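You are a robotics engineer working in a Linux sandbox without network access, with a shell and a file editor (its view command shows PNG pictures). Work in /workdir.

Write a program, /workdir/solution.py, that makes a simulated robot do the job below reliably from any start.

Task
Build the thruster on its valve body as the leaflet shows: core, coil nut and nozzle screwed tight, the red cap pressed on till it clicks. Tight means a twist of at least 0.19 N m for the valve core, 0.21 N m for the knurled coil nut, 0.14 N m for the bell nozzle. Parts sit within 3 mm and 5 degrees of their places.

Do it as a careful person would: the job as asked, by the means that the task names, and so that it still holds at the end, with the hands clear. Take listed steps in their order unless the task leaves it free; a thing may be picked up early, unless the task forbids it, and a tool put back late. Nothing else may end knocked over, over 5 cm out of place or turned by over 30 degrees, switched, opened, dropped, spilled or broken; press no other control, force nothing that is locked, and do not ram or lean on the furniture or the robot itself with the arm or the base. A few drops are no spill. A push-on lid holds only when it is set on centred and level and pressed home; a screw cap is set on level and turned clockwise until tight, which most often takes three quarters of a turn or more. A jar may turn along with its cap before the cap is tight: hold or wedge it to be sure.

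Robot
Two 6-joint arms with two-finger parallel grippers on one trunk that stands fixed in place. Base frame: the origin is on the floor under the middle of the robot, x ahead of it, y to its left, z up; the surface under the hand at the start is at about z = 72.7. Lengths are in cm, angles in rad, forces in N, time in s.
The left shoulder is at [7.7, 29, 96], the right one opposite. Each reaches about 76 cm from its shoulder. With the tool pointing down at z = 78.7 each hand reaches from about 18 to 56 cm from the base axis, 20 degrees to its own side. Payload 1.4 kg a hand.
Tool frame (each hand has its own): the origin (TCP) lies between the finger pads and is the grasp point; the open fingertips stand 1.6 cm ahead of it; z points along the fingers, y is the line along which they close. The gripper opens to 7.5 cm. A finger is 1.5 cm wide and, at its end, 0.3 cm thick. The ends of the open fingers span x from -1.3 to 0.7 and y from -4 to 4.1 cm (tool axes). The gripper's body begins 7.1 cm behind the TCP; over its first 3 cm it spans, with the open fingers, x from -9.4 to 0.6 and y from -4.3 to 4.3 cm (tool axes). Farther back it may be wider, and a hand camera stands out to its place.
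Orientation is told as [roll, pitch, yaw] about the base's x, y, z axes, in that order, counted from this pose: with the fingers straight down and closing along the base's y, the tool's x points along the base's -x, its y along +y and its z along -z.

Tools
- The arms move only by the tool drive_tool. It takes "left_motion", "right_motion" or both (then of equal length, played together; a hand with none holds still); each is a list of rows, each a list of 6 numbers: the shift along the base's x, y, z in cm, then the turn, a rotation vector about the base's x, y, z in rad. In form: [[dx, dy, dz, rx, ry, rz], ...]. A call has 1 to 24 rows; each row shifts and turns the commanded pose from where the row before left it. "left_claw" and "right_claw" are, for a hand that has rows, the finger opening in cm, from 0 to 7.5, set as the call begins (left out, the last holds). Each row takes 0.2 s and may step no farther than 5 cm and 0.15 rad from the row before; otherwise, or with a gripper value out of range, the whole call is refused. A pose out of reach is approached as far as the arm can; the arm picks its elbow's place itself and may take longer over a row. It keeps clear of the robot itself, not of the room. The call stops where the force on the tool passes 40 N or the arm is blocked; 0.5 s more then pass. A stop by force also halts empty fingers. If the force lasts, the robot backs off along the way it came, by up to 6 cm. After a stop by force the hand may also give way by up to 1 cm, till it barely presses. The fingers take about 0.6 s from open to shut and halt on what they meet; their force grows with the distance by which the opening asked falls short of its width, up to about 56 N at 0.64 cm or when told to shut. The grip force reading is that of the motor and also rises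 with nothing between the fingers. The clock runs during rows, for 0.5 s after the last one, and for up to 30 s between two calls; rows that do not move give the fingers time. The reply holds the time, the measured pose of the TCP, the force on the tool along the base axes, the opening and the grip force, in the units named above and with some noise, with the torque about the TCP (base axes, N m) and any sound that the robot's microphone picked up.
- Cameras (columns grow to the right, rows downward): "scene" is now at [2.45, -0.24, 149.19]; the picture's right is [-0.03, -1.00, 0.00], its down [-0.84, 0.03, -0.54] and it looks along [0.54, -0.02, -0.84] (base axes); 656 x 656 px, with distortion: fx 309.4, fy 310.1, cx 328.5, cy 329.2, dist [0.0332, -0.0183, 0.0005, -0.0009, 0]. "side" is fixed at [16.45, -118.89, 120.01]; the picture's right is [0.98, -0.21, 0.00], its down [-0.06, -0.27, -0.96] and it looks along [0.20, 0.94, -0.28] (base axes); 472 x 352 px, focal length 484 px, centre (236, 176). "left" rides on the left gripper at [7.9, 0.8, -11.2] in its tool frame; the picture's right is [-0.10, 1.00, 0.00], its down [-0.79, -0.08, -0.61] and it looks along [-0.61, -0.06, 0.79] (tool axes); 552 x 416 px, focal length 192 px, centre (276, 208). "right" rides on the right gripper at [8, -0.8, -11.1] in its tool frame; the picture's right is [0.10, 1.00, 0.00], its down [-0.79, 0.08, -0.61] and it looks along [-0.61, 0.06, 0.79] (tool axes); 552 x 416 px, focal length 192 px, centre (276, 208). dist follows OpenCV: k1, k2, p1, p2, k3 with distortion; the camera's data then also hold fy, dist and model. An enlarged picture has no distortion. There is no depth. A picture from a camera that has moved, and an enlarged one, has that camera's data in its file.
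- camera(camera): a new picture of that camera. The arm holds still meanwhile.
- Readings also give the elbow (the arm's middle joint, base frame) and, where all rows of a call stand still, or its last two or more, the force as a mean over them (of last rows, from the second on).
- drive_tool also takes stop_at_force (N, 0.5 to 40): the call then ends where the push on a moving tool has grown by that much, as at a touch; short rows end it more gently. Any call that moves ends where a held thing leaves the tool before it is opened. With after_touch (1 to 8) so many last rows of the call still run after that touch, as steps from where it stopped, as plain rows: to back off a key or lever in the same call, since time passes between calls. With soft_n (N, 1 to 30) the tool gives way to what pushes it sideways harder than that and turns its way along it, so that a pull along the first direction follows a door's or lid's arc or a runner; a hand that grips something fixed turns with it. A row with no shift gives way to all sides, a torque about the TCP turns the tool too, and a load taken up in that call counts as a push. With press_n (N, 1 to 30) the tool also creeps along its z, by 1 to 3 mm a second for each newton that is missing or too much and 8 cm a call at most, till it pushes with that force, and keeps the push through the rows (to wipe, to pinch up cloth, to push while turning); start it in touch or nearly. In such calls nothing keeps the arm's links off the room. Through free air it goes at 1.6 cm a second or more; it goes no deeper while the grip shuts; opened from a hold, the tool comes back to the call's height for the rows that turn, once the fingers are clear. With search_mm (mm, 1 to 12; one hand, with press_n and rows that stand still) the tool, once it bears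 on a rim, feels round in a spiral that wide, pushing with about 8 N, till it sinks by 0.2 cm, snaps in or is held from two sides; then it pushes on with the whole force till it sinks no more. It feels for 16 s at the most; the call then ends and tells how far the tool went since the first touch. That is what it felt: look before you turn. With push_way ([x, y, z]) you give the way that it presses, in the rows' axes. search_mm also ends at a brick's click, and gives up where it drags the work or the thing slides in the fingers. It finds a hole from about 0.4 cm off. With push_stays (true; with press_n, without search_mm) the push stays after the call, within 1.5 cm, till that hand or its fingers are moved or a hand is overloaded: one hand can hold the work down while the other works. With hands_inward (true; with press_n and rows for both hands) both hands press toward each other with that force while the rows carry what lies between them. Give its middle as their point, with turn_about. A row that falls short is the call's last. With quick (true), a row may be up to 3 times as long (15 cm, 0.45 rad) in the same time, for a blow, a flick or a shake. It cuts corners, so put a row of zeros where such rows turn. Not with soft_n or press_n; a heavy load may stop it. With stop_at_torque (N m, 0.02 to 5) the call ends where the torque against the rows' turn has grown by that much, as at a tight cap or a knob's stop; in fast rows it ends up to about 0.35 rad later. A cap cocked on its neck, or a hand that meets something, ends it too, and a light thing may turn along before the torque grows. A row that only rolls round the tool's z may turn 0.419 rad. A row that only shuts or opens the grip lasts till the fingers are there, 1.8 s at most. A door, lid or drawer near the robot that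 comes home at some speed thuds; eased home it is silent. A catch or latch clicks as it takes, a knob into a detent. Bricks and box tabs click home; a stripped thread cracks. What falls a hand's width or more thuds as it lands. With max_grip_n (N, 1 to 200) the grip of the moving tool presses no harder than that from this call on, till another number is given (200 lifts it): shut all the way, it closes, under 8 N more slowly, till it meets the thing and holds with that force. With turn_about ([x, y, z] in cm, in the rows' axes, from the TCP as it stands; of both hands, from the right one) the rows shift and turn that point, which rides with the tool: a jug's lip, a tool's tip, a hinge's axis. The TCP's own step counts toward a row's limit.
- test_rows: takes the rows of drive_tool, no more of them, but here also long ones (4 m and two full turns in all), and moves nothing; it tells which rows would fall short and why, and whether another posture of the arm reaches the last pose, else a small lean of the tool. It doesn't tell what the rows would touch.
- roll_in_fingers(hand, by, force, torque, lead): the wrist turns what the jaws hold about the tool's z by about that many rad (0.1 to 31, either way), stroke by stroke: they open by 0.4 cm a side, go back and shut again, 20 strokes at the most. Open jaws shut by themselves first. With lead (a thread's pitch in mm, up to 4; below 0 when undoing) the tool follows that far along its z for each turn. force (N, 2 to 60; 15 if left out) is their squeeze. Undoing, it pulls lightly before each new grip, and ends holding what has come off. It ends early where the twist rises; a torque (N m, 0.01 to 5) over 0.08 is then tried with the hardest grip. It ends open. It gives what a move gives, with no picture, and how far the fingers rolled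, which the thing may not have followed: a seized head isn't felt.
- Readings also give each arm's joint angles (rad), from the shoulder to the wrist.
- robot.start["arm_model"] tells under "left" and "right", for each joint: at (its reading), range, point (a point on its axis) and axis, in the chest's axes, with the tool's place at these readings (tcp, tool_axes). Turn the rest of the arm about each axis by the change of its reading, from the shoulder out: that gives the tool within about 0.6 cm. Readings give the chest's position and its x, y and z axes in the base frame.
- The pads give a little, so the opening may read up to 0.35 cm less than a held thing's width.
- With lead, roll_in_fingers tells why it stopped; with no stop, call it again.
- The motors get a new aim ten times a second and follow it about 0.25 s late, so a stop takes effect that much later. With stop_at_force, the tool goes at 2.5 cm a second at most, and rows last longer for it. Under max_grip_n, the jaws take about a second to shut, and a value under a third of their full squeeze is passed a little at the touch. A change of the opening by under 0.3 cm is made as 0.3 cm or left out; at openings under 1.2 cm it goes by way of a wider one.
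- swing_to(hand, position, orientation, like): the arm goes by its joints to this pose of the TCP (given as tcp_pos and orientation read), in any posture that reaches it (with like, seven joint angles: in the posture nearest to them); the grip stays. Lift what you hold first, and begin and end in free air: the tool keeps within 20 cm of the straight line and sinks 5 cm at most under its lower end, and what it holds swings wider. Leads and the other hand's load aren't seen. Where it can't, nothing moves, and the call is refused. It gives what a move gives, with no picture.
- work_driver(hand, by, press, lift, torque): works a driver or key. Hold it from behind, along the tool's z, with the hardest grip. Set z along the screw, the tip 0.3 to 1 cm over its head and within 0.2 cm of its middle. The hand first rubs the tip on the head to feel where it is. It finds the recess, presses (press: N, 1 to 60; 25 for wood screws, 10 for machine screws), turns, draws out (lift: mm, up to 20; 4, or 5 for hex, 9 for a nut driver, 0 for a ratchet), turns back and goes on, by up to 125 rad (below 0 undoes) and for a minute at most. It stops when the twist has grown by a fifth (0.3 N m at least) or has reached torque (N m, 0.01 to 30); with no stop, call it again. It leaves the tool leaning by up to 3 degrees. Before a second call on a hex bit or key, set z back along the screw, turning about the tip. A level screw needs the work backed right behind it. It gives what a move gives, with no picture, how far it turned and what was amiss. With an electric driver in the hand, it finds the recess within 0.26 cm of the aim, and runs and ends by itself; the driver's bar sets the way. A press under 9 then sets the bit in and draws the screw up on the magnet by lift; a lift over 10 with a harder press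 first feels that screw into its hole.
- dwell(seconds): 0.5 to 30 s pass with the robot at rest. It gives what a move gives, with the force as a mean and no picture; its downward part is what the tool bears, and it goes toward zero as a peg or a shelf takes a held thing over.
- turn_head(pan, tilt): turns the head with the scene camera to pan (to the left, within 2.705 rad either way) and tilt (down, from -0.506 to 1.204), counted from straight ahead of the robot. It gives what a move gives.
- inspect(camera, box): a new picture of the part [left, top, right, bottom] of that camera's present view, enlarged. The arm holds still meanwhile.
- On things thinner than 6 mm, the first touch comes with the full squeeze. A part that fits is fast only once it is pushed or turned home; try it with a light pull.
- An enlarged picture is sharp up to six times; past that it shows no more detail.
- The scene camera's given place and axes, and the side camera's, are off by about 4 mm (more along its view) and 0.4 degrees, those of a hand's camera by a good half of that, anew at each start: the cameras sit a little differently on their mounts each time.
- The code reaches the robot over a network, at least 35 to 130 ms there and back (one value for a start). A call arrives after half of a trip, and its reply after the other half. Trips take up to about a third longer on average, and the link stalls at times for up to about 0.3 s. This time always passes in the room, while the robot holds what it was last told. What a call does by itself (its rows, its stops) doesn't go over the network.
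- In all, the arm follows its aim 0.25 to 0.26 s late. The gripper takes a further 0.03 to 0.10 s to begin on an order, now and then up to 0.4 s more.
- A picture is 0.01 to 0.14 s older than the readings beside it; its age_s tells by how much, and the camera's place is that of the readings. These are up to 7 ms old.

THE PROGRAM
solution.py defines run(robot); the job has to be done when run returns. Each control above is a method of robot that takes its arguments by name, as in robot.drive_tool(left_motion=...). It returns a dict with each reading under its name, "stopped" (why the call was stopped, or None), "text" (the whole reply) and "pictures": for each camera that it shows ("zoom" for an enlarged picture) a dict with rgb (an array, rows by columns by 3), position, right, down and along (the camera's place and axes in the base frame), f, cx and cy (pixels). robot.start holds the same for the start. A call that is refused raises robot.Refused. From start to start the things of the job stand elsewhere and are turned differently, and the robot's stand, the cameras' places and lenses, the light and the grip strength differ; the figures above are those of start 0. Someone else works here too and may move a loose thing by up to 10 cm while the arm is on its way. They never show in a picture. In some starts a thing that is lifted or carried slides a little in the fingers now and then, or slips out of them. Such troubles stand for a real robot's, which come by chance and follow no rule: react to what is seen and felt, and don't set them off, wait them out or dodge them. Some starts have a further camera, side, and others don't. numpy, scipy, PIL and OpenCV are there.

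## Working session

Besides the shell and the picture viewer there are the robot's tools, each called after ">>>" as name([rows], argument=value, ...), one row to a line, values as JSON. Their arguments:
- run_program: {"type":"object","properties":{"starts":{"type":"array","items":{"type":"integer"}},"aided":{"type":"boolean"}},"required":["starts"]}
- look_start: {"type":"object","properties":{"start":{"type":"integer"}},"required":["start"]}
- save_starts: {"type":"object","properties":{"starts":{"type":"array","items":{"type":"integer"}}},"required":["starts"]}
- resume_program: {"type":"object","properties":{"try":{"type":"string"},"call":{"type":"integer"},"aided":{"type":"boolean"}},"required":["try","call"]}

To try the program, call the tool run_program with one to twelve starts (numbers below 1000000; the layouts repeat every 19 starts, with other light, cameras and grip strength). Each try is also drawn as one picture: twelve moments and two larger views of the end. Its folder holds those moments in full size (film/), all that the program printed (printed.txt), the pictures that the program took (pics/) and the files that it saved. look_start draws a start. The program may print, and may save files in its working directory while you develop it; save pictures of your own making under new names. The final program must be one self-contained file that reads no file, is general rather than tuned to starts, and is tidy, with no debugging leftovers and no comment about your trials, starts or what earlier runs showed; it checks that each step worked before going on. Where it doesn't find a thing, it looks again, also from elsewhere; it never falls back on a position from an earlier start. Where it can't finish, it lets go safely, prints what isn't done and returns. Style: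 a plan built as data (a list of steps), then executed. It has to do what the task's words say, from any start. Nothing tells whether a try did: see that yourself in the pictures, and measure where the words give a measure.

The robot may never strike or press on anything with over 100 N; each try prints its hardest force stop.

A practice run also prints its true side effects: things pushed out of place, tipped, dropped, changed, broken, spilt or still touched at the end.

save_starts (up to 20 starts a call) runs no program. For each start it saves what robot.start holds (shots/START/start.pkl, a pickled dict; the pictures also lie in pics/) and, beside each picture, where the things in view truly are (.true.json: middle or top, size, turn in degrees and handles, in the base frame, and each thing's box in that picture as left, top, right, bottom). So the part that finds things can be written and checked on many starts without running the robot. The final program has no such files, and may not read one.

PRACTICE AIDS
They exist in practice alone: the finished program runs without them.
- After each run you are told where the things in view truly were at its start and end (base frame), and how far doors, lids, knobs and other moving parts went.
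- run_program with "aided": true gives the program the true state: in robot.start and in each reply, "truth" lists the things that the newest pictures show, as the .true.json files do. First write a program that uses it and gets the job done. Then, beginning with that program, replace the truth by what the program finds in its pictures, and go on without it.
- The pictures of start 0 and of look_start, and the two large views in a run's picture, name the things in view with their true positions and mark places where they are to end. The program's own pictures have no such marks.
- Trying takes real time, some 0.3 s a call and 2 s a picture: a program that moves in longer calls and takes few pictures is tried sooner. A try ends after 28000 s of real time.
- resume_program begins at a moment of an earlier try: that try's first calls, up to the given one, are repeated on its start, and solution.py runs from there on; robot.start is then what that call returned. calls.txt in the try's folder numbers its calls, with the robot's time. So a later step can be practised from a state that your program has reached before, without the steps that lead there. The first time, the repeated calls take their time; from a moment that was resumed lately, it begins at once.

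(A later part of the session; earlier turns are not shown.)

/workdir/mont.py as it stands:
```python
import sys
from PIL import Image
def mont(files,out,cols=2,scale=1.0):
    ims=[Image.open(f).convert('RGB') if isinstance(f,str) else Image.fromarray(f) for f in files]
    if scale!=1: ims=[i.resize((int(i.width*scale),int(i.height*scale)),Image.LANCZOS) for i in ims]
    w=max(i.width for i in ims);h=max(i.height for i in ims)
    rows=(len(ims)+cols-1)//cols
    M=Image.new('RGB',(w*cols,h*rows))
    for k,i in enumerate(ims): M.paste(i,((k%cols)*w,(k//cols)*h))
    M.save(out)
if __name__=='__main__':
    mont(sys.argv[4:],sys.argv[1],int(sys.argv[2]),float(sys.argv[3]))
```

```bash
cd /workdir; cat src/p4_bench.py src/p5_planner.py src/p7_plan.py
```

```text
# ------------------------------------------------------------------ the parts

TABLE = 72.7


@dataclass(frozen=True, eq=False)
class Part:
    """A part of the thruster. seat is the height of its foot over the table once it is mounted.
    It is held at the height hold, with the tool's z at an angle within leans to its axis.
    rests are the tilts at which it can lie on the table, the likeliest first."""
    name: str
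    shape: Shape
    colour: str
    rests: tuple
    seat: float
    hold: float
    leans: tuple
    squeeze: float
    weight: float
    thread: float = 0.0

    @property
    def profile(self):
        return self.shape.solids[0][2]

    @property
    def height(self):
        return self.profile[-1, 1]

    @property
    def radius(self):
        return self.profile[:, 0].max()

    @property
    def width(self):
        return 2 * self.radius

    @property
    def opening(self):
        return self.width + 1.8

    def middle(self, where):
        return apply(where, self.hold * Z)

    def resting(self, place, tilt, azimuth=0.0):
        """Its pose on the table with the held spot over a place."""
        axes = rot(azimuth * Z) @ rot(tilt * DEG * Y)
        lowest = (self.profile[:, 1] * axes[2, 2] - self.profile[:, 0] * abs(axes[2, 0])).min()
        return pose(axes, np.r_[place[:2] - self.hold * axes[:2, 2], TABLE - lowest])

    def balls(self, where):
        """Balls (x, y, z, radius) that about fill it."""
        heights = np.linspace(min(self.radius, self.height / 2), self.height - min(0.8, self.height / 2),
                              int(self.height / 2) + 1)
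        radii = [self.profile[np.abs(self.profile[:, 1] - z) < 1.7, 0].max() + 0.2 for z in heights]
        return np.c_[apply(where, heights[:, None] * Z), radii]


FILTER = Part("filter", FILTER_SHAPE, "brown", (0, 90), 3.4, 2.05, (20, 55), 20, 0.1)
CORE = Part("valve core", CORE_SHAPE, "steel", (90, 106, 0), 3.4, 1.6, (35, 68), HARDEST, 1.6, 0.5)
COIL = Part("coil", COIL_SHAPE, "blue", (0, 90), 6.72, 1.4, (20, 60), 30, 0.5)
SHIELD = Part("shield", SHIELD_SHAPE, "yellow", (0, 180, 90), 7.97, 1.0, (20, 60), 20, 0.1)
NUT = Part("coil nut", NUT_SHAPE, "black", (0, 90), 9.88, 0.85, (20, 60), 40, 0.1, 1.0)
NOZZLE = Part("nozzle", NOZZLE_SHAPE, "steel", (80, 0, 180), 11.45, 4.1, (30, 60), HARDEST, 0.4, 0.3)
CAP = Part("cap", CAP_SHAPE, "red", (0, 180, 90), 15.9, 1.0, (20, 60), 35, 0.1)
PARTS = (CAP, COIL, SHIELD, FILTER, NUT, CORE, NOZZLE)


# ------------------------------------------------------------------ the bench

WORK_AREAS = (((18, 2), (72, 64)), ((18, -50), (72, 12)))


def on_table(x, y, yaw=0.0):
    return pose(rot(yaw * Z), (x, y, TABLE))


def corners(low, high, z=TABLE):
    return np.array([(x, y, z) for x in (low[0], high[0]) for y in (low[1], high[1])])


def tilt_of(where):
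    return np.arccos(np.clip(where[2, 2], -1, 1))


class MatView:
    """A picture of the mat from the head, with its pixels sorted by colour."""

    def __init__(self, picture):
        self.picture = picture
        self.scale = 0.8 * picture.focal / (picture.pose[2, 3] - TABLE)
        mat = np.median(picture.soft[picture.region(corners((26, -30), (50, 30)))], axis=0)
        red, green, blue = np.moveaxis((picture.soft + 8) / (mat + 8) * (0.8, 1.0, 1.2), 2, 0)
        light = (red + green + blue) / 3
        even = cv2.morphologyEx(((np.abs(np.log(blue / red / 1.5)) < 0.2) & (light > 0.5)).astype(np.uint8),
                                cv2.MORPH_OPEN, np.ones((15, 15)))
        _, labels, stats, _ = cv2.connectedComponentsWithStats(even)
        self.mat = labels == 1 + stats[1:, cv2.CC_STAT_AREA].argmax()
        self.free = cv2.fillConvexPoly(np.zeros_like(even), cv2.convexHull(cv2.findNonZero(np.uint8(self.mat))), 1)
        self.free = cv2.dilate(self.free, np.ones((int(4 * self.scale),) * 2)).astype(bool)
        self.rule_out(corners((10, -120), (100, -49)))
        self.tints = {"red": (red > 1.45 * green) & (red > 1.4 * blue),
                      "blue": (blue > 1.45 * green) & (blue > 1.7 * red),
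                      "yellow": (green > 1.15 * blue) & (red < 1.6 * green) & (red > 0.85 * green),
                      "brown": (red > 1.1 * green) & (red < 1.8 * green) & (red > 1.3 * blue)}
        plain = ~np.any(list(self.tints.values()), axis=0)
        around = cv2.medianBlur(np.uint8(np.clip(100 * light, 1, 255)), int(4.5 * self.scale) * 2 + 1) / 100
        rough = cv2.morphologyEx(light.astype(np.float32), cv2.MORPH_GRADIENT, np.ones((5, 5))) > 0.25 * around
        self.tints.update(black=plain & (light < 0.62 * around), steel=plain & (rough | (light < 0.6 * around)))

    def left_edge(self):
        return np.percentile(self.picture.at_height(np.argwhere(self.mat)[::20, ::-1], TABLE)[:, 1], 99.5)

    def rule_out(self, points):
        self.free &= ~self.picture.region(points)

    def spots(self, part):
        """Yields (share, place) wherever the part's colour gathers."""
        tinted = (self.tints[part.colour] & self.free).astype(np.float32)
        share = cv2.GaussianBlur(tinted, (0, 0), 0.6 * part.radius * self.scale)
        for row, column in np.argwhere((share >= cv2.dilate(share, np.ones((25, 25)))) & (share > 0.12)):
            yield share[row, column], self.picture.at_height((column, row), TABLE + 1.5)

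    def check(self, part, poses, reach):
        """A match whose quality tells how well both the edges and the colour agree."""
        picture = self.picture
        match = picture.locate(part.shape, poses, Leeway(Z, reach, 0.2, 2 * DEG, 10 * DEG))
        hull = apply(match.pose, part.shape.hull())
        pixels, region = picture.pixels(apply(inverse(picture.pose), hull)), picture.region(hull)
        if (pixels < 0).any() or (pixels > picture.size).any() or self.free[region].mean() < 0.6:
            return Match(match.pose, 0.0)
        return Match(match.pose, match.quality * min(self.tints[part.colour][region].mean() / 0.25, 1.0))


class Bench:
    """What is known of the bench: the valve body with what is on it, the leaflet and the loose parts."""

    def __init__(self, robot):
        self.eye = Camera(robot, "scene")
        self.body = self.leaflet = self.left_edge = None
        self.mounted, self.loose = {}, {}
        self.scores = {}  # dev

    @property
    def stack(self):
        shape = BODY
        for part, height in self.mounted.items():
            shape = shape.carrying(part.shape, height)
        return shape

    @property
    def top(self):
        return max([BOSS_TOP] + [height + part.height for part, height in self.mounted.items()])

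    def find_fixtures(self):
        """Finds the valve body and the leaflet, first roughly and then closely."""
        wide = self.eye.picture(np.vstack([corners((30, -35), (80, 55)), (90, 10, 100)]), 0)
        found = []
        for shape, xs, ys, yaws, step in ((BODY, (36, 72), (-24, 25), (-6, 7), 6),
                                          (LEAFLET, (50, 82), (-12, 43), (-24, 25), 6)):
            guesses = [on_table(x, y, yaw * DEG) for x in range(*xs, step) for y in range(*ys, step)
                       for yaw in range(*yaws, 4)]
            found.append(wide.locate(shape, guesses, Leeway(Z, step / 2, 0.2, 0.5 * DEG, 3 * DEG), tries=6))
        close = self.eye.picture(found[0].pose[:3, 3] + 2 * Z, 9)
        body = close.locate(BODY, [found[0].pose @ pose(rot(yaw * DEG * Z)) for yaw in range(-3, 4)],
                            Leeway(Z, 1.0, 0.1, 0.2 * DEG, 3 * DEG))
        if body.quality < 0.45 or found[1].quality < 0.3:
            raise Trouble("the valve body or the leaflet is not to be seen")
        self.body, self.leaflet = (on_table(*m.pose[:2, 3], heading(m.pose[:3, 0])) for m in (body, found[1]))
        note('fixtures', body.quality, found[1].quality, self.body[:2, 3])

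    def survey(self):
        """Finds the loose parts. Where one was before is tried first, then all spots of its colour."""
        views = [MatView(self.eye.picture(corners(*area), 0)) for area in WORK_AREAS]
        self.left_edge = views[0].left_edge()
        before, self.loose = self.loose, {}
        self.search(views, before)

    def search(self, views, before):
        """Looks for the parts that are not accounted for."""
        block = np.vstack([corners((-2.6, -2.6), (4.5, 2.6), z) for z in (1.0, self.top)])
        taken = [apply(self.leaflet, LEAFLET_CORNERS * (1, 1.01, 1)), apply(self.body, block)]
        taken += [apply(where, part.shape.hull()) for part, where in self.loose.items()]
        for view, points in itertools.product(views, taken):
            view.rule_out(points)
        for part in PARTS:
            if part in self.mounted or part in self.loose:
                continue
            best = Match(None, 0.0)
            for view, poses, reach in self.guesses(part, views, before.get(part)):
                best = max(best, view.check(part, poses, reach), key=lambda m: m.quality)
                if best.quality > (0.55 if part.colour == "steel" else 0.7):
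                    break
            self.scores[part] = best  # dev
            if best.quality > 0.4:
                self.loose[part] = best.pose
                for view in views:
                    view.rule_out(apply(best.pose, part.shape.hull()))

    @staticmethod
    def guesses(part, views, before):
        """Yields (view, poses, reach), the likelier ones first."""
        if before is not None:
            yield from ((view, [before], 0.6) for view in views)
        spots = sorted(((share, view, spot) for view in views for share, spot in view.spots(part)),
                       key=lambda entry: -entry[0])
        for tilt in part.rests:
            for _, view, spot in spots[:7]:
                yield view, [part.resting(spot, tilt, azimuth * DEG)
                             for azimuth in (range(0, 360, 12) if tilt % 180 else [0])], 1.0 + part.height / 3



# ------------------------------------------------------------------ reach and clearance

FINGER_POINTS = np.array([(0.6, -5), (0.6, -3), (0.6, -1.5), (0.6, 0), (0.6, 1.6), (-0.7, 1.6), (-1.5, 0.8), (-2.3, 0),
                          (-3.2, -1), (-4, -2), (-5.1, -3), (-6.2, -4), (-9.7, -5.2), (-1, -1), (-2.5, -3.2)])
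HAND_BALLS = np.array([(x, y, -8.6, 2.7) for x in (-7.4, -4.4, -1.4) for y in (-2.6, 2.6)]
                      + [(-4.4, 0, -12.5, 4.0), (-4.4, 0, -17, 4.6), (4, 0, -11.3, 1.9), (8.2, 0, -11.6, 2.9)])
LEANS, AZIMUTHS = np.arange(-40, 71, 5), np.arange(0, 360, 10)
ATTITUDES = np.array([[attitude(azimuth * DEG, lean * DEG) for azimuth in AZIMUTHS] for lean in LEANS])
HOVER = 5.0
RESTING_PLACES = [np.array([x, y]) for x in (32, 39, 46) for y in (-27, -18, -9, 0, 9, 18, 27)]


def hand_balls(opening):
    """Balls (x, y, z, radius) that stand for the hand, with some room to spare away from the fingertips."""
    x, z = FINGER_POINTS.T
    spare = 0.07 * np.hypot(x - GRASP_POINT[0], z - GRASP_POINT[2])
    return np.vstack([np.c_[x, side * (opening / 2 + face * finger_thickness(z)), z, spare]
                      for side in (-1, 1) for face in (0, 1)] + [HAND_BALLS])


def hand_at(point, axes):
    """Tool poses with these axes that hold a point."""
    poses = np.tile(np.eye(4), axes.shape[:-2] + (1, 1))
    poses[..., :3, :3], poses[..., :3, 3] = axes, point - axes @ GRASP_POINT
    return poses


class Space:
    """The room that the things on the bench leave to an arm."""

    def __init__(self, bench, arm, without=None):
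        self.arm, self.bench = arm, bench
        body = bench.body[:3, 3]
        self.boxes = np.array([(body - (4.5, 6, 0), body + (4.5, 6, 1.3)),
                               ((-20, -60, 60), (16.5, 60, 92)),
                               ((36, bench.left_edge + 7, 0), (150, 200, 105)),
                               ((25, -200, 0), (150, -55, TABLE + 10))])
        self.stack = np.array([(body - (2.3, 2.3, 0), body + (4.4, 2.3, 3.3)),
                               (body - (2.2, 2.2, 0), body + (2.2, 2.2, bench.top))])
        self.balls = np.vstack([part.balls(where) for part, where in bench.loose.items() if part is not without]
                               + [(6, -30 * arm.sign, 96, 12), (20, -48 * arm.sign, 108, 16)])

    def distance(self, points, at_stack=False):
        """How far each point is from the nearest thing on or beside the table."""
        x, y, z = np.moveaxis(apply(inverse(self.bench.leaflet), points), -1, 0)
        gaps = np.maximum(np.maximum(0.5 * z - 0.866 * x - 0.3, np.abs(y) - 21.3), z - 27)
        for low, high in self.boxes if at_stack else np.vstack([self.boxes, self.stack]):
            gaps = np.minimum(gaps, np.linalg.norm(points - np.clip(points, low, high), axis=-1))
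        for ball in self.balls:
            gaps = np.minimum(gaps, np.linalg.norm(points - ball[:3], axis=-1) - ball[3])
        return gaps

    def clearance(self, poses, balls, at_stack=False):
        """For each tool pose, the least distance from the tool's balls to anything. The table may be nearer."""
        points = balls[:, :3] @ np.swapaxes(poses[..., :3, :3], -1, -2) + poses[..., None, :3, 3]
        return (np.minimum(self.distance(points, at_stack), points[..., 2] - TABLE + 0.6) - balls[:, 3]).min(-1)

    def cost(self, poses, opening, lifts=(0, HOVER), at_stack=False):
        """How awkward each tool pose is, also when lifted; infinite where it cannot be taken."""
        poses = np.array([pose(place=lift * Z) @ poses for lift in lifts])
        room = self.arm.room(self.arm.joints_for(poses)).min(0)
        clear = np.zeros_like(room)
        clear[room > 0.09] = self.clearance(poses[:, room > 0.09], hand_balls(opening), at_stack).min(0)
        return np.where(clear > 0.15, (0.25 / np.maximum(room, 0.09)) ** 2 + (0.9 / np.maximum(clear, 0.15)) ** 2, np.inf)

    def route(self, target, balls):
        """A path of joint angles to a tool pose: the most direct one that keeps well clear of everything."""
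        arm, best, least = self.arm, None, np.inf
        start = arm.tool
        for rise, climb, back in itertools.product((0, 3, 7, 12, 18), (0, 3, 7, 12, 18), (0, 7)):
            detour = 0.02 * (1.3 * rise + climb + back)
            if detour > least:
                continue
            vias = shifted(start, (-back, 0, rise)), shifted(target, (-back, 0, climb))
            leave, arrive = arm.line(start, vias[0]), arm.line(vias[1], target)
            path = np.vstack([leave, np.linspace(leave[-1], arrive[0], 40), arrive])
            clear = self.clearance(np.array([arm.tool_at(joints) for joints in path]), balls)
            travelled = np.r_[0, np.cumsum(np.abs(np.diff(path, axis=0)).max(1))]
            wanted = np.minimum(3.0, np.minimum(clear[0] + 6 * travelled, clear[-1] + 6 * (travelled[-1] - travelled)))
            room = arm.room(path)
            cost = detour + (wanted - clear).max() + 30 * max(min(room[0], room[-1], 0.08) - room.min(), 0.0)
            if cost < least:
                best, least = path, cost
        return best


# ------------------------------------------------------------------ choosing grasps

@dataclass
class Grasp:
    """A way to take a part off the table. If it can't be mounted so, it is first laid down elsewhere:
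    lay is then the pose that it gets there."""
    cost: float
    arm: Arm = None
    axes: np.ndarray = None
    lay: np.ndarray = None


def mounting_costs(space, part):
    """The cost of each lean and azimuth of the hand that brings a part onto the stack."""
    poses = hand_at(apply(space.bench.body, (part.seat + part.hold) * Z), ATTITUDES)
    costs = space.cost(poses, part.opening, (0, space.bench.top - part.seat + 2.5), at_stack=True)
    if part.thread:
        costs = np.max([np.roll(costs, steps, 1) for steps in range(6)], axis=0)
    fit = (LEANS >= part.leans[0]) & (LEANS <= part.leans[1])
    return costs + np.where(fit, ((LEANS - 40) / 20) ** 2, np.inf)[:, None]


def holds(space, part, where):
    """Yields (cost, lean against the part's axis, tool axes) for the ways to hold a part that rests on the table."""
    tilt = int(round(tilt_of(where) / DEG / 5)) * 5
    if tilt % 180:
        axes, tilts = rot(heading(where[:3, 2]) * Z) @ ATTITUDES[:, ::len(AZIMUTHS) // 2], (tilt, -tilt)
    else:
        axes, tilts = ATTITUDES, [tilt] * len(AZIMUTHS)
    costs = space.cost(hand_at(part.middle(where), axes), part.opening)
    for row, column in np.argwhere(np.isfinite(costs)):
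        yield costs[row, column], LEANS[row] + tilts[column], axes[row, column]


def choose_grasp(bench, arms, part):
    spaces = [Space(bench, arm, part) for arm in arms]
    mounting = {space: dict(zip(LEANS, mounting_costs(space, part).min(1))) for space in spaces}

    def direct(where):
        return min([Grasp(np.inf)] + [Grasp(cost + mounting[space].get(lean, np.inf), space.arm, axes)
                                      for space in spaces for cost, lean, axes in holds(space, part, where)],
                   key=lambda grasp: grasp.cost)

    where = bench.loose[part]
    best = direct(where)
    if best.cost < 12:
        return best
    picks = {}
    for space in spaces:
        for cost, lean, axes in holds(space, part, where):
            if cost < picks.get((space, lean), (np.inf,))[0]:
                picks[space, lean] = cost, axes
    for place, azimuth in itertools.product(RESTING_PLACES, range(0, 360, 30) if part.rests[0] else [0]):
        lay = part.resting(place, part.rests[0], azimuth * DEG)
        if spaces[0].distance(part.balls(lay)[:, :3]).min() < part.radius + 2.5:
            continue
        onward = direct(lay).cost + 6
        for space in spaces if onward < best.cost else ():
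            for cost, lean, _ in holds(space, part, lay):
                picking, axes = picks.get((space, lean), (np.inf, None))
                if picking + cost + onward < best.cost:
                    best = Grasp(picking + cost + onward, space.arm, axes, lay)
    if best.arm is None:
        raise Trouble("neither hand can get at the " + part.name)
    return best


# ------------------------------------------------------------------ the plan

@dataclass(frozen=True)
class Step:
    words: str
    part: Part
    fasten: Callable = None


ATTEMPTS = 7
PLAN = [
    Step("set the filter into the valve body", FILTER),
    Step("screw the valve core tight", CORE, partial(Worker.screw, torque=0.19)),
    Step("slide the coil onto the core", COIL),
    Step("set the shield over the coil", SHIELD),
    Step("screw the coil nut tight", NUT, partial(Worker.screw, torque=0.21)),
    Step("screw the bell nozzle tight", NOZZLE, partial(Worker.screw, torque=0.14)),
    Step("press the red cap on till it clicks", CAP, Worker.press),
]


def run(robot):
    worker, steps = Worker(robot), list(PLAN)
    try:
        worker.get_ready()
        while steps:
            worker.carry_out(steps[0])
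            print("Done:", steps.pop(0).words)
    except (Trouble, robot.Refused) as trouble:
        print("Stopped:", trouble)
    with suppress(Trouble, robot.Refused):
        worker.withdraw()
    for step in steps:
        print("Not done:", step.words)
```

```bash
cd /workdir; cat devtools.py edit.py sv.py
```

```text
import pickle
np.set_printoptions(suppress=True,precision=2,linewidth=220)
DEV={'n':0,'robot':None}
LOG=[]
def log(t):
    with open('log.txt','a') as o: o.write(t+'\n')
_print=print
def print(*a):
    t=' '.join(map(str,a));log(t)
    if not DEV.get('quiet') or t.startswith(('Trouble','Stopped','Not done','SUM')): _print(t[:160])
def note(*a,show=None,truth=None,mute=False):
    out=[]
    if truth and 'truth' in DEV['robot'].start and DEV.get('truth',True) and not mute:
        truth[0].arm.look(apply(truth[0].bench.body,truth[0].bench.top*Z),7);a=a+('T',tru(truth[1]))
    for v in a:
        if isinstance(v,(float,np.floating)): out.append('%.2f'%v)
        elif isinstance(v,(np.ndarray,list)): out.append('['+' '.join('%.2f'%x for x in np.ravel(v))+']')
        elif v is not None: out.append(str(v))
    r=DEV['robot']
    tag=''
    if show:
        pic,shape,where=show;DEV['n']+=1;tag=' <%02d>'%DEV['n']
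        im=pic.rgb.copy();_,px,_=pic.outline(shape,inverse(pic.pose)@where)
        for u,v in px: cv2.circle(im,(int((u-.5)*16),int((v-.5)*16)),10,(255,0,255),-1,cv2.LINE_AA,4)
        cv2.imwrite('s%02d.jpg'%DEV['n'],im[...,::-1],[1,92])
        pickle.dump(dict(what=a[0],png=cv2.imencode('.png',pic.rgb)[1],f=pic.focal,c=pic.centre,pose=pic.pose,where=where,tools=[(x.side,x.tool,x.gap) for x in DEV.get('arms',[])],ctx=DEV['ctx']() if 'ctx' in DEV else None),open('s%02d.pkl'%DEV['n'],'wb'))
    (log if mute else print)('%s%d@%.0f '%('  ' if mute else '',r.calls,r.time)+' '.join(out)+tag)
class Spy:
    def __init__(s,robot): s.r=robot;s.start=robot.start;s.Refused=robot.Refused;s.calls=0;s.time=0;s.truth={};s.pics=0;s.keep(robot.start);DEV['robot']=s
    def keep(s,r):
        s.time=r.get('time_s',s.time)
        for t in r.get('truth') or []: s.truth[t['name']]=t
    def __getattr__(s,n):
        f=getattr(s.r,n)
        def g(**k):
            r=f(**k);s.calls+=1;s.keep(r)
            if r.get('pictures'): s.pics=s.calls
            if n=='drive_tool':
                with open('drives.pkl','ab') as o: pickle.dump((s.calls,k,{a:b for a,b in r.items() if a not in('pictures','text','truth')},[(x.side,x.load) for x in DEV.get('arms',[])]),o)
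            if r.get('heard'): print('   SOUND',s.calls,r['heard'])
            if r.get('stopped') and 'stop_at_torque' not in k: print('   STOP',s.calls,r['stopped'])
            return r
        return g
TN={'filter':'sintered gas filter','valve core':'valve core','coil':'solenoid coil','shield':'coil shield','coil nut':'knurled coil nut','nozzle':'bell nozzle','cap':'nozzle dust cap'}
def tru(part):
    t=DEV['robot'].truth.get(TN[part.name]);return '' if t is None else '%s y%s t%s'%(t['centre'],t['yaw'],t['tilt'])
def _flat(o):
    if isinstance(o,Spy): return('robot',)
    if isinstance(o,Part): return('part',o.name)
    if isinstance(o,Match): return('val',None)
    if type(o).__name__ in('Worker','Bench','Arm','Camera','Picture'): return('obj',type(o).__name__,id(o),{k:_flat(v) for k,v in o.__dict__.items() if k not in('edge_maps','soft')})
    if isinstance(o,dict): return('dict',[(_flat(k),_flat(v)) for k,v in o.items()])
    if isinstance(o,list): return('list',[_flat(v) for v in o])
    return('val',o)
def _un(t,robot,memo):
    if t[0]=='robot': return robot
    if t[0]=='part': return [p for p in PARTS if p.name==t[1]][0]
    if t[0]=='obj':
        if t[2] not in memo:
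            o=memo[t[2]]=object.__new__(globals()[t[1]]);o.__dict__.update({k:_un(v,robot,memo) for k,v in t[3].items()})
        return memo[t[2]]
    if t[0]=='dict': return {_un(k,robot,memo):_un(v,robot,memo) for k,v in t[1]}
    if t[0]=='list': return [_un(v,robot,memo) for v in t[1]]
    return t[1]
def save(w,*extra):
    n=DEV['robot'].calls;pickle.dump((_flat(w),extra),open('state%d.pkl'%n,'wb'));print('STATE',n)
def load(robot,run,n):
    t,extra=pickle.load(open('/workdir/runs/%s/state%d.pkl'%(run,n),'rb'));robot.calls=n;w=_un(t,robot,{});DEV['arms']=w.arms
    return (w,*extra)
def sub(f,a,b,n=1):
    s=open(f).read(); assert s.count(a)>=1,(f,a); assert n is None or s.count(a)==n,(f,a,s.count(a)); open(f,'w').write(s.replace(a,b))
def span(f,a,b,new):
    s=open(f).read();i=s.index(a);j=s.index(b,i) if b else len(s);open(f,'w').write(s[:i]+new+s[j:])
P1,P2,P3,P4,P5,P6,P7=sorted(__import__('glob').glob('src/p*'))
import sys,cv2,glob
from mont import mont
d=glob.glob('runs/'+sys.argv[1])[0];sc=float(sys.argv[2]);cols=int(sys.argv[3])
ims=[]
for n in sys.argv[4:]:
    f=f'{d}/s{int(n):02d}.jpg' if not n.startswith('p') else glob.glob(f'{d}/pics/{int(n[1:]):03d}_*.png')[0]
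    im=cv2.imread(f)[...,::-1].copy();cv2.putText(im,n,(5,25),0,.9,(255,255,0),2);ims.append(im)
mont(ims,'v/a.png',cols,sc)
```

```bash
cd /workdir; cat src/p2_vision.py
```

```text
# ------------------------------------------------------------------ shapes

SIGHT_STEPS = np.r_[np.arange(0.06, 1.0, 0.08), np.arange(1.0, 4.0, 0.15), np.arange(4.0, 14.0, 0.35)]


def sight_lines(points, eye):
    return points[:, None] + SIGHT_STEPS[:, None] * unit(eye - points)[:, None]


class Shape:
    """A thing as a camera sees it: turned solids and blocks, and the rings and lines on them.

    A turned solid is (x, y, outside, inside), each side a list of (radius, z) from the foot up.
    A ring is (x, y, radius, z), a line two points, a block its lowest and its highest corner.
    """

    def __init__(self, solids=(), rings=(), blocks=(), lines=()):
        self.solids = [(x, y, np.array(outside, float), np.array(inside, float).reshape(-1, 2))
                       for x, y, outside, inside in solids]
        self.rings = np.array(rings, float).reshape(-1, 4)
        self.blocks = np.array(blocks, float).reshape(-1, 2, 3)
        self.lines = np.array(lines, float).reshape(-1, 2, 3)
        self.flanks = [(x, y, *a, *b) for x, y, outside, _ in self.solids
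                       for a, b in zip(outside, outside[1:]) if b[1] - a[1] > 0.55]

    def carrying(self, other, height):
        solids = [(x, y, outside + (0, height), inside + (0, height)) for x, y, outside, inside in other.solids]
        return Shape(self.solids + solids, np.vstack([self.rings, other.rings + (0, 0, 0, height)]),
                     self.blocks, self.lines)

    def contains(self, points, slack=0.03):
        hit = np.zeros(points.shape[:-1], bool)
        for x, y, outside, inside in self.solids:
            near = (points[..., 2] > outside[0, 1] + slack) & (points[..., 2] < outside[-1, 1] - slack)
            chosen = points[near]
            radius, z = np.hypot(chosen[:, 0] - x, chosen[:, 1] - y), chosen[:, 2]
            solid = radius < np.interp(z, outside[:, 1], outside[:, 0]) - slack
            if len(inside):
                solid &= radius > np.interp(z, inside[:, 1], inside[:, 0], -1, -1) + slack
            hit[near] |= solid
        for low, high in self.blocks:
            hit |= ((points > low + slack) & (points < high - slack)).all(-1)
        return hit

    def hull(self):
        """Points round each ring."""
        angle = np.linspace(0, 2 * np.pi, 12, endpoint=False)
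        return np.vstack([np.c_[x + radius * np.cos(angle), y + radius * np.sin(angle), np.full(12, z)]
                          for x, y, radius, z in self.rings])

    def edges(self, eye):
        """Points on the edges that can be seen from the eye, and the edges' directions there."""
        points, directions, lines = [], [], list(self.lines)
        for x, y, radius, z in self.rings:
            count = int(10 + 14 * radius)
            angle = heading(eye - (x, y, 0)) + (np.arange(count) + 0.5) * 2 * np.pi / count
            cos, sin = np.cos(angle), np.sin(angle)
            points.append(np.c_[x + radius * cos, y + radius * sin, np.full(count, z)])
            directions.append(np.c_[-sin, cos, np.zeros(count)])
        for x, y, r1, z1, r2, z2 in self.flanks:
            grazing = (r1 + (r2 - r1) / (z2 - z1) * (eye[2] - z1)) / np.hypot(eye[0] - x, eye[1] - y)
            for side in (-1, 1) if abs(grazing) < 0.95 else ():
                angle = heading(eye - (x, y, 0)) + side * np.arccos(grazing)
                lines.append(np.array([(x + r * np.cos(angle), y + r * np.sin(angle), z)
                                       for r, z in ((r1, z1), (r2, z2))]))
        for a, b in lines:
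            count = int(min(3 + 3 * np.linalg.norm(b - a), 14))
            points.append(a + (np.arange(1, count + 1) / (count + 1))[:, None] * (b - a))
            directions.append(np.tile(unit(b - a), (count, 1)))
        points, directions = np.vstack(points), np.vstack(directions)
        seen = ~self.contains(sight_lines(points, eye)).any(1)
        return points[seen], directions[seen]


def turned_shape(outside, inside, rings):
    return Shape([(0, 0, outside, inside)], [(0, 0, radius, z) for radius, z in rings])


def valve_body():
    def rim(x, y, z):
        corners = [(-x, -y, z), (x, -y, z), (x, y, z), (-x, y, z)]
        return list(zip(corners, corners[1:] + corners[:1]))

    signs = list(itertools.product((-1, 1), repeat=2))
    screws = [(3.6 * a, 5.1 * b) for a, b in signs]
    boss = (0, 0, [(1.41, 3.2), (1.41, 4.45), (1.345, 4.55)], [(1.05, 3.3), (1.05, 4.47), (1.11, 4.55)])
    return Shape(solids=[boss] + [(x, y, [(0.39, 0.9), (0.39, 1.4)], []) for x, y in screws],
                 rings=[(0, 0, 1.345, 4.55), (0, 0, 1.11, 4.55)]
                 + [(x, y, radius, 1.4) for x, y in screws for radius in (0.195, 0.385)],
                 blocks=[((-4.42, -5.92, 0), (4.42, 5.92, 0.96)), ((-2.14, -2.14, 0), (2.14, 2.14, 3.26))],
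                 lines=rim(4.42, 5.92, 0.96) + rim(2.14, 2.14, 3.26)
                 + [((2.14 * a, 2.14 * b, 1.0), (2.14 * a, 2.14 * b, 3.2)) for a, b in signs])


def finger_outline(gap):
    pad = [(0.45, 0, 1.57), (-0.53, 0, 1.57), (-0.78, 0, 1.34), (-1.75, 0, 0.25), (-2.84, 0, -1.46)]
    back = [(0.55, 0.08, 1.5), (0.55, 0.18, 1.58), (0.55, 0.28, 1.51), (0.55, 0.49, 0.29), (0.55, 0.76, -1.22)]
    chains = [(np.array(chain) + gap / 2 * Y) * (1, side, 1) for chain in (pad, back) for side in (-1, 1)]
    return Shape(lines=[line for chain in chains for line in zip(chain, chain[1:])])


BODY, BOSS_TOP = valve_body(), 4.55
LEAFLET_CORNERS = np.array([(0, -21, 0.2), (0, 21, 0.2), (15.2, 21, 26.4), (15.2, -21, 26.4)])
LEAFLET = Shape(lines=[(a + (b - a) * share, a + (b - a) * (share + 0.5)) for share in (0, 0.5)
                       for a, b in zip(LEAFLET_CORNERS, np.roll(LEAFLET_CORNERS, 1, 0))])
FILTER_SHAPE = turned_shape([(0.88, 0), (1.0, 0.12), (1.0, 2.48), (0.88, 2.6)], [],
                      [(0.88, 0), (1.0, 0.12), (1.0, 2.48), (0.88, 2.6)])
CORE_SHAPE = turned_shape([(2.0, 0), (2.1, 0.1), (2.14, 0.35), (2.14, 2.47), (2.1, 2.48), (2.1, 3.2), (2.0, 3.3),
                           (0.8, 3.301), (0.8, 6.2), (0.58, 6.35), (0.58, 7.83), (0.38, 7.98), (0.38, 9.0), (0.3, 9.1)],
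                          [(1.6, 0), (1.47, 0.15), (1.47, 2.6)],
                          [(2.0, 0), (1.47, 0.15), (2.14, 0.35), (2.14, 2.47), (2.1, 2.7), (2.1, 3.2), (0.8, 6.2),
                           (0.58, 7.83), (0.3, 9.1)])
COIL_SHAPE = turned_shape([(1.95, 0), (2.0, 0.05), (2.0, 2.75), (1.95, 2.8)],
                    [(0.99, 0), (0.85, 0.15), (0.85, 2.65), (0.99, 2.8)],
                    [(2.0, 0.05), (0.99, 0), (1.95, 2.8), (0.99, 2.8), (0.85, 2.65)])
SHIELD_SHAPE = turned_shape([(2.4, 0), (2.4, 1.85), (2.36, 1.9)], [(2.06, 0), (2.06, 1.5), (0.86, 1.501), (0.86, 1.9)],
                      [(2.4, 0), (2.06, 0), (2.36, 1.9), (0.87, 1.9)])
NUT_SHAPE = turned_shape([(1.1, 0), (1.1, 0.2), (1.47, 0.201), (1.53, 0.34), (1.53, 1.21), (1.435, 1.36)],
                         [(0.625, 0), (0.625, 1.31), (0.675, 1.36)],
                         [(1.1, 0.02), (1.485, 0.27), (1.435, 1.36), (0.675, 1.36), (0.625, 1.31)])
NOZZLE_SHAPE = turned_shape([(1.15, 0), (1.23, 0.08), (1.23, 1.36), (0.53, 1.93), (1.35, 3.5), (1.86, 4.6),
                       (1.9, 4.61), (1.9, 5.42), (1.82, 5.5)], [(0.3, 2.2), (1.68, 5.5)],
                      [(1.23, 0.08), (0.45, 0), (1.23, 1.36), (1.9, 4.6), (1.9, 5.42), (1.68, 5.5)])
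CAP_SHAPE = turned_shape([(2.25, 0), (2.3, 0.05), (2.3, 1.5), (2.18, 1.62)], [(1.95, 0), (1.95, 1.1)],
                   [(2.3, 0.05), (1.95, 0), (2.3, 1.5), (2.18, 1.62)])


# ------------------------------------------------------------------ pictures

EDGE_BINS = 8


@dataclass
class Match:
    """Where a shape stands, and how much of its outline the picture bears out."""
    pose: np.ndarray
    quality: float


@dataclass
class Leeway:
    """How far a shape may be off a guess: within a plane and across it, tilted against it and turned in it."""
    normal: np.ndarray
    sideways: float
    across: float
    tilt: float
    turn: float

    def firmness(self):
        along = np.outer(self.normal, self.normal)
        flat = np.eye(3) - along
        return block_diag(flat / self.sideways ** 2 + along / self.across ** 2,
                          flat / self.tilt ** 2 + along / self.turn ** 2)


class Picture:
    def __init__(self, shot, where=None):
        self.rgb, self.focal = np.asarray(shot["rgb"], np.uint8), shot["f"]
        self.centre = np.array([shot["cx"], shot["cy"]], float)
        self.size = np.array(self.rgb.shape[1::-1])
        axes = np.array([shot["right"], shot["down"], shot["along"]]).T
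        self.pose = pose(Rotation.from_matrix(axes).as_matrix(), shot["position"]) if where is None else where
        self.soft = cv2.GaussianBlur(self.rgb.astype(np.float32), (0, 0), 0.8)
        self.grain = 1.5 + 1.5 * np.median(np.linalg.norm(np.diff(self.soft[::4], axis=1), axis=2))
        self.edge_maps = {}

    def pixels(self, points):
        return points[..., :2] / np.maximum(points[..., 2:], 0.1) * self.focal + self.centre

    def rays(self, pixels):
        return np.concatenate([(pixels - self.centre) / self.focal, np.ones_like(pixels[..., :1])], -1)

    def outline(self, shape, where, cover=None):
        """A shape's visible edge points in the camera's frame, their pixels and their normals."""
        points, directions = shape.edges(inverse(where)[:3, 3])
        points, directions = apply(where, points), directions @ where[:3, :3].T
        pixels = self.pixels(points)
        along = unit(self.pixels(points + 1e-3 * directions) - pixels + 1e-12)
        keep = ((pixels > 2) & (pixels < self.size - 2)).all(1)
        if cover:
            keep &= ~cover(sight_lines(points, np.zeros(3))).any(1)
        return points[keep], pixels[keep], along[keep, ::-1] * (-1, 1)

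    def nearest_edges(self, pixels, normals, spread):
        """For each pixel: the way along its normal to the likeliest edge, and how clear that is."""
        steps = np.arange(-int(2.5 * spread + 2), int(2.5 * spread + 2) + 0.1, 0.5)
        strips = []
        for aside in (-1.5, 0.0, 1.5):
            at = pixels[:, None] + steps[:, None] * normals[:, None] + aside * (normals[:, ::-1] * (1, -1))[:, None]
            at = (at - 0.5).astype(np.float32)
            strips.append(cv2.remap(self.soft, at[..., 0], at[..., 1], cv2.INTER_LINEAR, None, cv2.BORDER_REPLICATE))
        mean = sum(strips) / 3
        across = np.linalg.norm(mean[:, 2:] - mean[:, :-2], axis=2)
        along = np.linalg.norm(strips[2] - strips[0], axis=2)[:, 2:-2] / 3
        before, peak, after = across[:, :-2], across[:, 1:-1], across[:, 2:]
        crest = (peak > before) & (peak >= after)
        offset = steps[2:-2] + crest * 0.25 * (before - after) / np.minimum(before - 2 * peak + after, -1e-6)
        clear = crest * peak ** 2 / (peak ** 2 + 4 * along ** 2 + self.grain ** 2)
        best = np.arange(len(pixels)), (clear * peak ** 0.3 * np.exp(-0.5 * (offset / spread) ** 2)).argmax(1)
        return offset[best], clear[best]

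    def edge_map(self, shrink):
        """How clearly an edge of each direction runs near each pixel of the shrunk picture."""
        if shrink not in self.edge_maps:
            small = cv2.resize(self.soft, None, fx=1 / shrink, fy=1 / shrink, interpolation=cv2.INTER_AREA)
            du, dv = (cv2.Sobel(small, cv2.CV_32F, *order) / 8 for order in ((1, 0), (0, 1)))
            uu, uv, vv = (du * du).sum(2), (du * dv).sum(2), (dv * dv).sum(2)
            energy = uu + vv
            clear = energy / (energy + 2 * self.grain ** 2 + 0.5 * cv2.blur(energy, (7, 7)))
            maps = []
            for angle in np.arange(EDGE_BINS) * np.pi / EDGE_BINS:
                cos, sin = float(np.cos(angle)), float(np.sin(angle))
                share = (cos * cos * uu + 2 * cos * sin * uv + sin * sin * vv) / (energy + 1e-6)
                maps.append(cv2.GaussianBlur(cv2.dilate(clear * share ** 4, np.ones((3, 3))), (0, 0), 0.7))
            self.edge_maps[shrink] = np.pad(maps, ((0, 0), (0, 200 // shrink), (0, 200 // shrink)))
        return self.edge_maps[shrink]

    def slide(self, shape, where, leeway, cover=None):
        """Slides the outline within the leeway's plane to where it meets the most edges."""
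        points, pixels, normals = self.outline(shape, where, cover)
        if len(points) < 20:
            return Match(where, 0.0)
        shrink = int(np.clip(pixels.std(0).max() / 14, 1, 4))
        maps = self.edge_map(shrink)
        count = int(leeway.sideways * self.focal / points[:, 2].mean() / shrink / 1.3) + 1
        steps = np.linspace(-leeway.sideways, leeway.sideways, 2 * count + 1)
        shifts = np.dstack(np.meshgrid(steps, steps)).reshape(-1, 2) @ np.linalg.svd(leeway.normal[None])[2][1:]
        moves = np.round((self.pixels(points.mean(0) + shifts) - self.pixels(points.mean(0))) / shrink).astype(int)
        bins = np.round(np.arctan2(normals[:, 1], normals[:, 0]) * EDGE_BINS / np.pi).astype(int) % EDGE_BINS
        cells = np.ravel_multi_index((bins, *(pixels[:, ::-1] / shrink).astype(int).T), maps.shape, "clip")
        score = maps.take(cells + (moves @ (1, maps.shape[2]))[:, None], mode="clip").mean(1)
        return Match(shifted(where, shifts[score.argmax()]), float(score.max()))

    def fit(self, shape, where, leeway, cover=None, spreads=(4, 3, 3, 2, 1.5, 1, 1, 1)):
        """Draws the outline onto the picture's edges, in all six ways that the leeway allows."""
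        start, firmness = where, leeway.firmness()
        for spread in spreads:
            points, pixels, normals = self.outline(shape, where, cover)
            if len(points) < 20:
                return Match(where, 0.0)
            offset, clear = self.nearest_edges(pixels, normals, spread)
            middle = points.mean(0)
            slope = np.c_[normals, -(normals * (pixels - self.centre)).sum(1) / self.focal] * self.focal / points[:, 2:]
            slopes = np.c_[slope, np.cross(points - middle, slope)]
            home = np.r_[apply(start @ inverse(where), middle) - middle, rotvec(start[:3, :3] @ where[:3, :3].T)]
            step = np.zeros(6)
            for _ in range(4):
                weight = clear / (1 + ((slopes @ step - offset) / (0.6 * spread)) ** 2) / (1.5 * spread) ** 2
                step = np.linalg.solve(slopes.T @ (weight[:, None] * slopes) + firmness,
                                       slopes.T @ (weight * offset) + firmness @ home)
            where = shifted(turned(where, step[3:], middle), step[:3])
        return Match(where, float(np.mean(clear * np.exp(-0.5 * (slopes @ step - offset) ** 2))))

    def locate(self, shape, guesses, leeway, cover=None, tries=3):
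        """The best match near any of the guesses. Poses, leeway and cover are in the base frame."""
        back = inverse(self.pose)
        leeway = replace(leeway, normal=back[:3, :3] @ leeway.normal)
        hides = cover and (lambda points: cover(apply(self.pose, points)))
        slid = sorted((self.slide(shape, back @ guess, leeway, hides) for guess in guesses), key=lambda m: -m.quality)
        best = max((self.fit(shape, match.pose, leeway, hides) for match in slid[:tries]), key=lambda m: m.quality)
        return Match(self.pose @ best.pose, best.quality)

    def refine(self, shape, match, leeway, cover=None):
        """Tries the match nearer and farther too: only its size tells how far away a thing is."""
        sight = unit(match.pose[:3, 3] - self.pose[:3, 3])
        guesses = [shifted(match.pose, depth * sight) for depth in (-0.6, -0.3, 0, 0.3, 0.6)]
        return self.locate(shape, guesses, replace(leeway, normal=sight, sideways=0.12, across=0.4), cover, len(guesses))

    def region(self, points):
        """The pixels within the hull of points in the base frame."""
        mask = np.zeros(self.rgb.shape[:2], np.uint8)
        corners = np.clip(self.pixels(apply(inverse(self.pose), points)), -3000, 3000).astype(np.int32)
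        return cv2.fillConvexPoly(mask, cv2.convexHull(corners), 1).astype(bool)

    def at_height(self, pixels, height):
        rays = self.rays(np.asarray(pixels, float)) @ self.pose[:3, :3].T
        return self.pose[:3, 3] + rays * (height - self.pose[2, 3]) / rays[..., 2:]


class Camera:
    """Takes enlarged pictures of chosen places."""

    def __init__(self, robot, name):
        self.robot, self.name, self.whole = robot, name, Picture(robot.start["pictures"][name])

    def picture(self, points, rim, where=None):
        """A picture of the points and of rim cm round them. A camera that moves is told where it is."""
        view = self.whole
        seen = apply(inverse(view.pose if where is None else where), points).reshape(-1, 3)
        depth = np.maximum(seen[:, 2:], 3.0)
        low, high = ((seen[:, :2] - rim) / depth).min(0), ((seen[:, :2] + rim) / depth).max(0)
        size = view.size * np.clip(((high - low) * view.focal / view.size).max(), 1 / 6, 1)
        corner = np.clip((low + high) / 2 * view.focal + view.centre - size / 2, 0, view.size - size)
        reply = self.robot.inspect(camera=self.name, box=np.round(np.r_[corner, corner + size]).astype(int).tolist())
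        return Picture(reply["pictures"]["zoom"], where)
```

```bash
cd /workdir; ls runs/031_start34 | head -5; grep -n "" runs/031_start34/log.txt | awk '/grasp nozzle/{f=1} f' | cut -c1-170 | head -120
```

```text
calls.txt
drives.pkl
film
film.png
log.txt
331:470@788 grasp nozzle right 2.13 
332:472@793 hover 0.51 [-0.44 -0.26 -0.12] <140>
333:  474@796 down [0.52 0.13 0.22]
334:  475@797 at part [-0.01 0.04 0.05]
335:478@799 hold 3.63 [0.58 0.59 0.59] [0.32 0.01 1.20] 1.55 <141>
336:STATE 478
337:478@799 offer 70.00 5.20
338:481@806 hold 3.63 [0.57 0.58 0.58] [0.34 0.01 1.16] 0.34 <142>
339:482@806 stack 0.57 [0.24 0.23 -0.03 0.17 -0.13 -0.02] <143>
340:487@811 settled [-0.06 -0.01 12.73]
341:  488@812 lower 12.13 [-0.18 -0.15 12.03] [0.30 0.60 2.20]
342:  489@814 lower 11.53 [-0.19 -0.16 11.79] [0.00 -1.40 3.80]
343:490@814 hold 3.63 [0.50 0.60 0.61] [0.34 0.01 1.17] 1.71 <144>
344:491@814 stack 0.58 [-0.12 0.02 -0.06 0.17 -0.19 -0.14] <145>
345:492@814 seated [-0.03 -0.01 0.09] T [57.0, 9.0, 87.2] y-177.0 t0
346:493@818 strokes left 7.51 50.00 40.00 120.00
347:  499@832 stack 0.70 [0.35 0.12 0.03 -0.37 -0.62 0.06] <146>
348:499@832 mounted 0.70 [-0.01 -0.02 0.37] <147>
349:  501@835 down [-0.10 -0.09 -0.16]
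350:  503@837 at part [-0.10 0.10 0.01]
351:  506@842 stack 0.68 [-0.15 0.25 0.19 0.42 0.20 -0.09] <148>
352:  506@842 mounted 0.67 [-0.01 -0.02 0.35] <149>
353:  506@842 back [0.38 0.01 0.03]
354:  508@846 stack 0.67 [-0.15 0.02 -0.20 0.07 0.16 0.09] <150>
355:  508@846 mounted 0.65 [0.00 -0.01 0.34] <151>
356:  508@846 back [0.11 0.32 -0.10]
357:  510@853 stroke 0.34 3.69 114.00 0.08
358:  514@860 stack 0.69 [0.19 -0.09 0.20 -0.18 -0.28 0.08] <152>
359:  514@860 mounted 0.66 [-0.00 -0.01 0.30] <153>
360:  514@860 back [-0.05 0.25 0.07]
361:  516@866 stroke 0.30 3.69 114.00 0.09
362:  520@874 stack 0.67 [-0.17 0.11 -0.13 0.22 0.22 0.09] <154>
363:  520@874 mounted 0.66 [0.01 0.01 0.25] <155>
364:  520@874 back [0.09 0.29 -0.29]
365:  522@878 stack 0.69 [-0.01 -0.01 -0.06 -0.05 0.09 -0.07] <156>
366:  522@878 mounted 0.64 [-0.00 -0.01 0.25] <157>
367:  522@878 back [0.04 0.00 0.27]
368:  524@883 stack 0.70 [0.11 -0.04 0.19 -0.03 -0.13 -0.06] <158>
369:  524@883 mounted 0.70 [-0.01 -0.01 0.27] <159>
370:  524@883 back [0.10 -0.04 0.07]
371:  526@890 stroke 0.27 3.63 114.00 0.05
372:  530@897 stack 0.70 [0.17 0.08 0.08 0.12 -0.39 0.29] <160>
373:  530@897 mounted 0.67 [0.00 -0.00 0.21] <161>
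374:  530@897 back [-0.15 0.06 -0.06]
375:  532@903 stroke 0.21 3.60 114.00 0.04
376:  536@911 stack 0.66 [-0.25 -0.06 -0.25 -0.05 0.43 -0.03] <162>
377:  536@911 mounted 0.65 [0.00 0.00 0.18] <163>
378:  536@911 back [0.07 0.05 -0.03]
379:  538@915 stroke 0.18 3.63 38.00 0.11
380:  539@918 stroke 0.18 3.63 76.00 0.10
381:  540@920 stroke 0.18 3.63 114.00 0.12
382:  544@927 stack 0.70 [0.01 0.13 0.01 0.16 -0.03 -0.01] <164>
383:  544@927 mounted 0.67 [0.00 -0.01 0.14] <165>
384:  544@927 back [0.02 0.01 0.04]
385:  546@931 stroke 0.14 3.69 38.00 0.08
386:  547@934 stroke 0.14 3.69 76.00 0.10
387:  548@936 stroke 0.14 3.69 114.00 0.07
388:  552@944 stack 0.68 [0.02 0.03 0.02 0.01 -0.02 0.04] <166>
389:  552@944 mounted 0.69 [-0.01 -0.01 0.10] <167>
390:  552@944 back [0.14 0.02 0.05]
391:  554@948 stroke 0.10 3.69 38.00 0.04
392:  555@951 stroke 0.10 3.69 76.00 0.09
393:  556@953 stroke 0.10 3.69 114.00 0.05
394:  560@960 stack 0.69 [0.13 -0.15 0.17 -0.19 -0.17 -0.06] <168>
395:  560@960 mounted 0.66 [-0.01 -0.00 0.05] <169>
396:  560@960 back [0.08 0.12 0.11]
397:  562@965 stroke 0.05 3.63 38.00 0.06
398:  563@967 stroke 0.05 3.63 76.00 0.08
399:  564@970 stroke 0.05 3.63 114.00 0.07
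400:  568@977 stack 0.68 [-0.21 0.00 -0.20 0.02 0.23 -0.06] <170>
401:  568@977 mounted 0.66 [0.00 -0.01 0.01] <171>
402:  568@977 back [-0.00 0.30 -0.03]
403:  570@981 stroke 0.01 3.60 38.00 0.08
404:  571@983 stroke 0.01 3.60 76.00 0.09
405:573@986 stroke 0.01 3.63 114.00 0.83 T [57.0, 9.0, 86.9] y-176.0 t0
406:  577@993 stack 0.71 [0.16 0.13 0.17 0.13 -0.23 0.08] <172>
407:  577@993 mounted 0.67 [-0.02 -0.02 -0.01] <173>
408:  577@993 back [0.07 -0.15 0.09]
409:580@998 stroke -0.01 3.51 38.00 0.30 T [57.0, 9.0, 86.9] y-176.0 t0
410:596@1013 REVERSE [-0.30 -0.28 -0.29 0.06 -0.06 -0.11 -0.15 -0.25 -0.25 -0.22 -0.26 -0.19 -0.11 -0.18 -0.13] T [57.0, 9.0, 86.9] y-157.0 t0
411:596@1013 strokes left 7.49 50.00 40.00 120.00
412:  599@1019 stack 0.70 [-0.06 -0.34 -0.00 -0.16 0.11 -0.38] <174>
413:  599@1019 mounted 0.68 [-0.02 -0.01 -0.00] <175>
414:  599@1019 back [0.04 0.05 0.15]
415:602@1023 stroke -0.00 3.69 38.00 0.43 T [57.0, 9.0, 86.9] y-176.0 t0
416:  605@1027 stack 0.71 [0.04 0.20 0.01 0.03 -0.05 0.06] <176>
417:  605@1027 mounted 0.68 [-0.00 -0.02 -0.02] <177>
418:  605@1027 back [0.02 -0.07 0.17]
419:608@1032 stroke -0.02 3.54 38.00 0.21 T [57.0, 9.0, 86.9] y-176.0 t0
420:   STOP 609 stopped in row 8 (left hand): the held thing left the tool; the commanded pose is now the measured one
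421:Trouble: the nozzle is not in the hand
422:  612@1038 stack 0.69 [0.01 -0.31 -0.24 -0.30 -0.15 -0.10] <178>
423:612@1038 mounted 0.73 [-0.00 -0.00 0.00] <179>
424:  614@1041 down [-0.12 0.07 -0.22]
425:  615@1042 at part [-0.04 -0.00 0.11]
426:615@1042 strokes left 7.54 50.00 40.00 120.00
427:  618@1046 stack 0.71 [-0.02 0.33 0.25 0.20 0.24 0.06] <180>
428:  618@1046 mounted 0.66 [-0.01 -0.03 -0.00] <181>
429:  618@1046 back [0.19 -0.15 0.15]
430:621@1050 stroke -0.00 3.69 38.00 0.46 T [57.0, 9.0, 86.9] y-176.0 t0
431:  624@1055 stack 0.72 [0.02 -0.05 0.02 0.07 -0.04 -0.03] <182>
432:  624@1055 mounted 0.66 [-0.02 -0.01 -0.02] <183>
433:  624@1055 back [0.01 0.21 -0.11]
434:627@1059 stroke -0.02 3.69 38.00 0.49 T [57.0, 9.0, 86.9] y-176.0 t0
435:643@1074 REVERSE [-0.25 -0.29 -0.31 -0.29 -0.27 -0.25 -0.26 -0.23 -0.19 -0.17 -0.14 -0.12 -0.16 -0.12 -0.04] T [57.0, 9.0, 86.9] y-147.0 t0
436:643@1074 strokes left 7.53 50.00 40.00 120.00
437:  646@1080 stack 0.71 [-0.00 0.02 0.00 -0.01 -0.01 0.07] <184>
438:  646@1080 mounted 0.66 [-0.01 -0.01 -0.01] <185>
439:  646@1080 back [0.05 0.14 0.03]
440:649@1084 stroke -0.01 3.69 38.00 0.53 T [57.0, 9.0, 86.9] y-176.0 t0
441:  652@1088 stack 0.72 [0.02 0.02 -0.02 0.00 -0.02 -0.01] <186>
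442:  652@1088 mounted 0.68 [-0.02 -0.03 -0.01] <187>
443:  652@1088 back [0.04 0.08 0.06]
444:655@1092 stroke -0.01 3.54 38.00 0.24 T [57.0, 9.0, 86.9] y-176.0 t0
445:   STOP 656 stopped in row 8 (left hand): the held thing left the tool; the commanded pose is now the measured one
446:Trouble: the nozzle is not in the hand
447:  659@1098 stack 0.68 [-0.05 -0.31 -0.26 -0.27 -0.13 -0.06] <188>
448:659@1098 mounted 0.75 [0.00 0.00 -0.00] <189>
449:  661@1101 down [-0.04 -0.02 -0.01]
450:  661@1101 at part [0.04 0.02 0.01]
```

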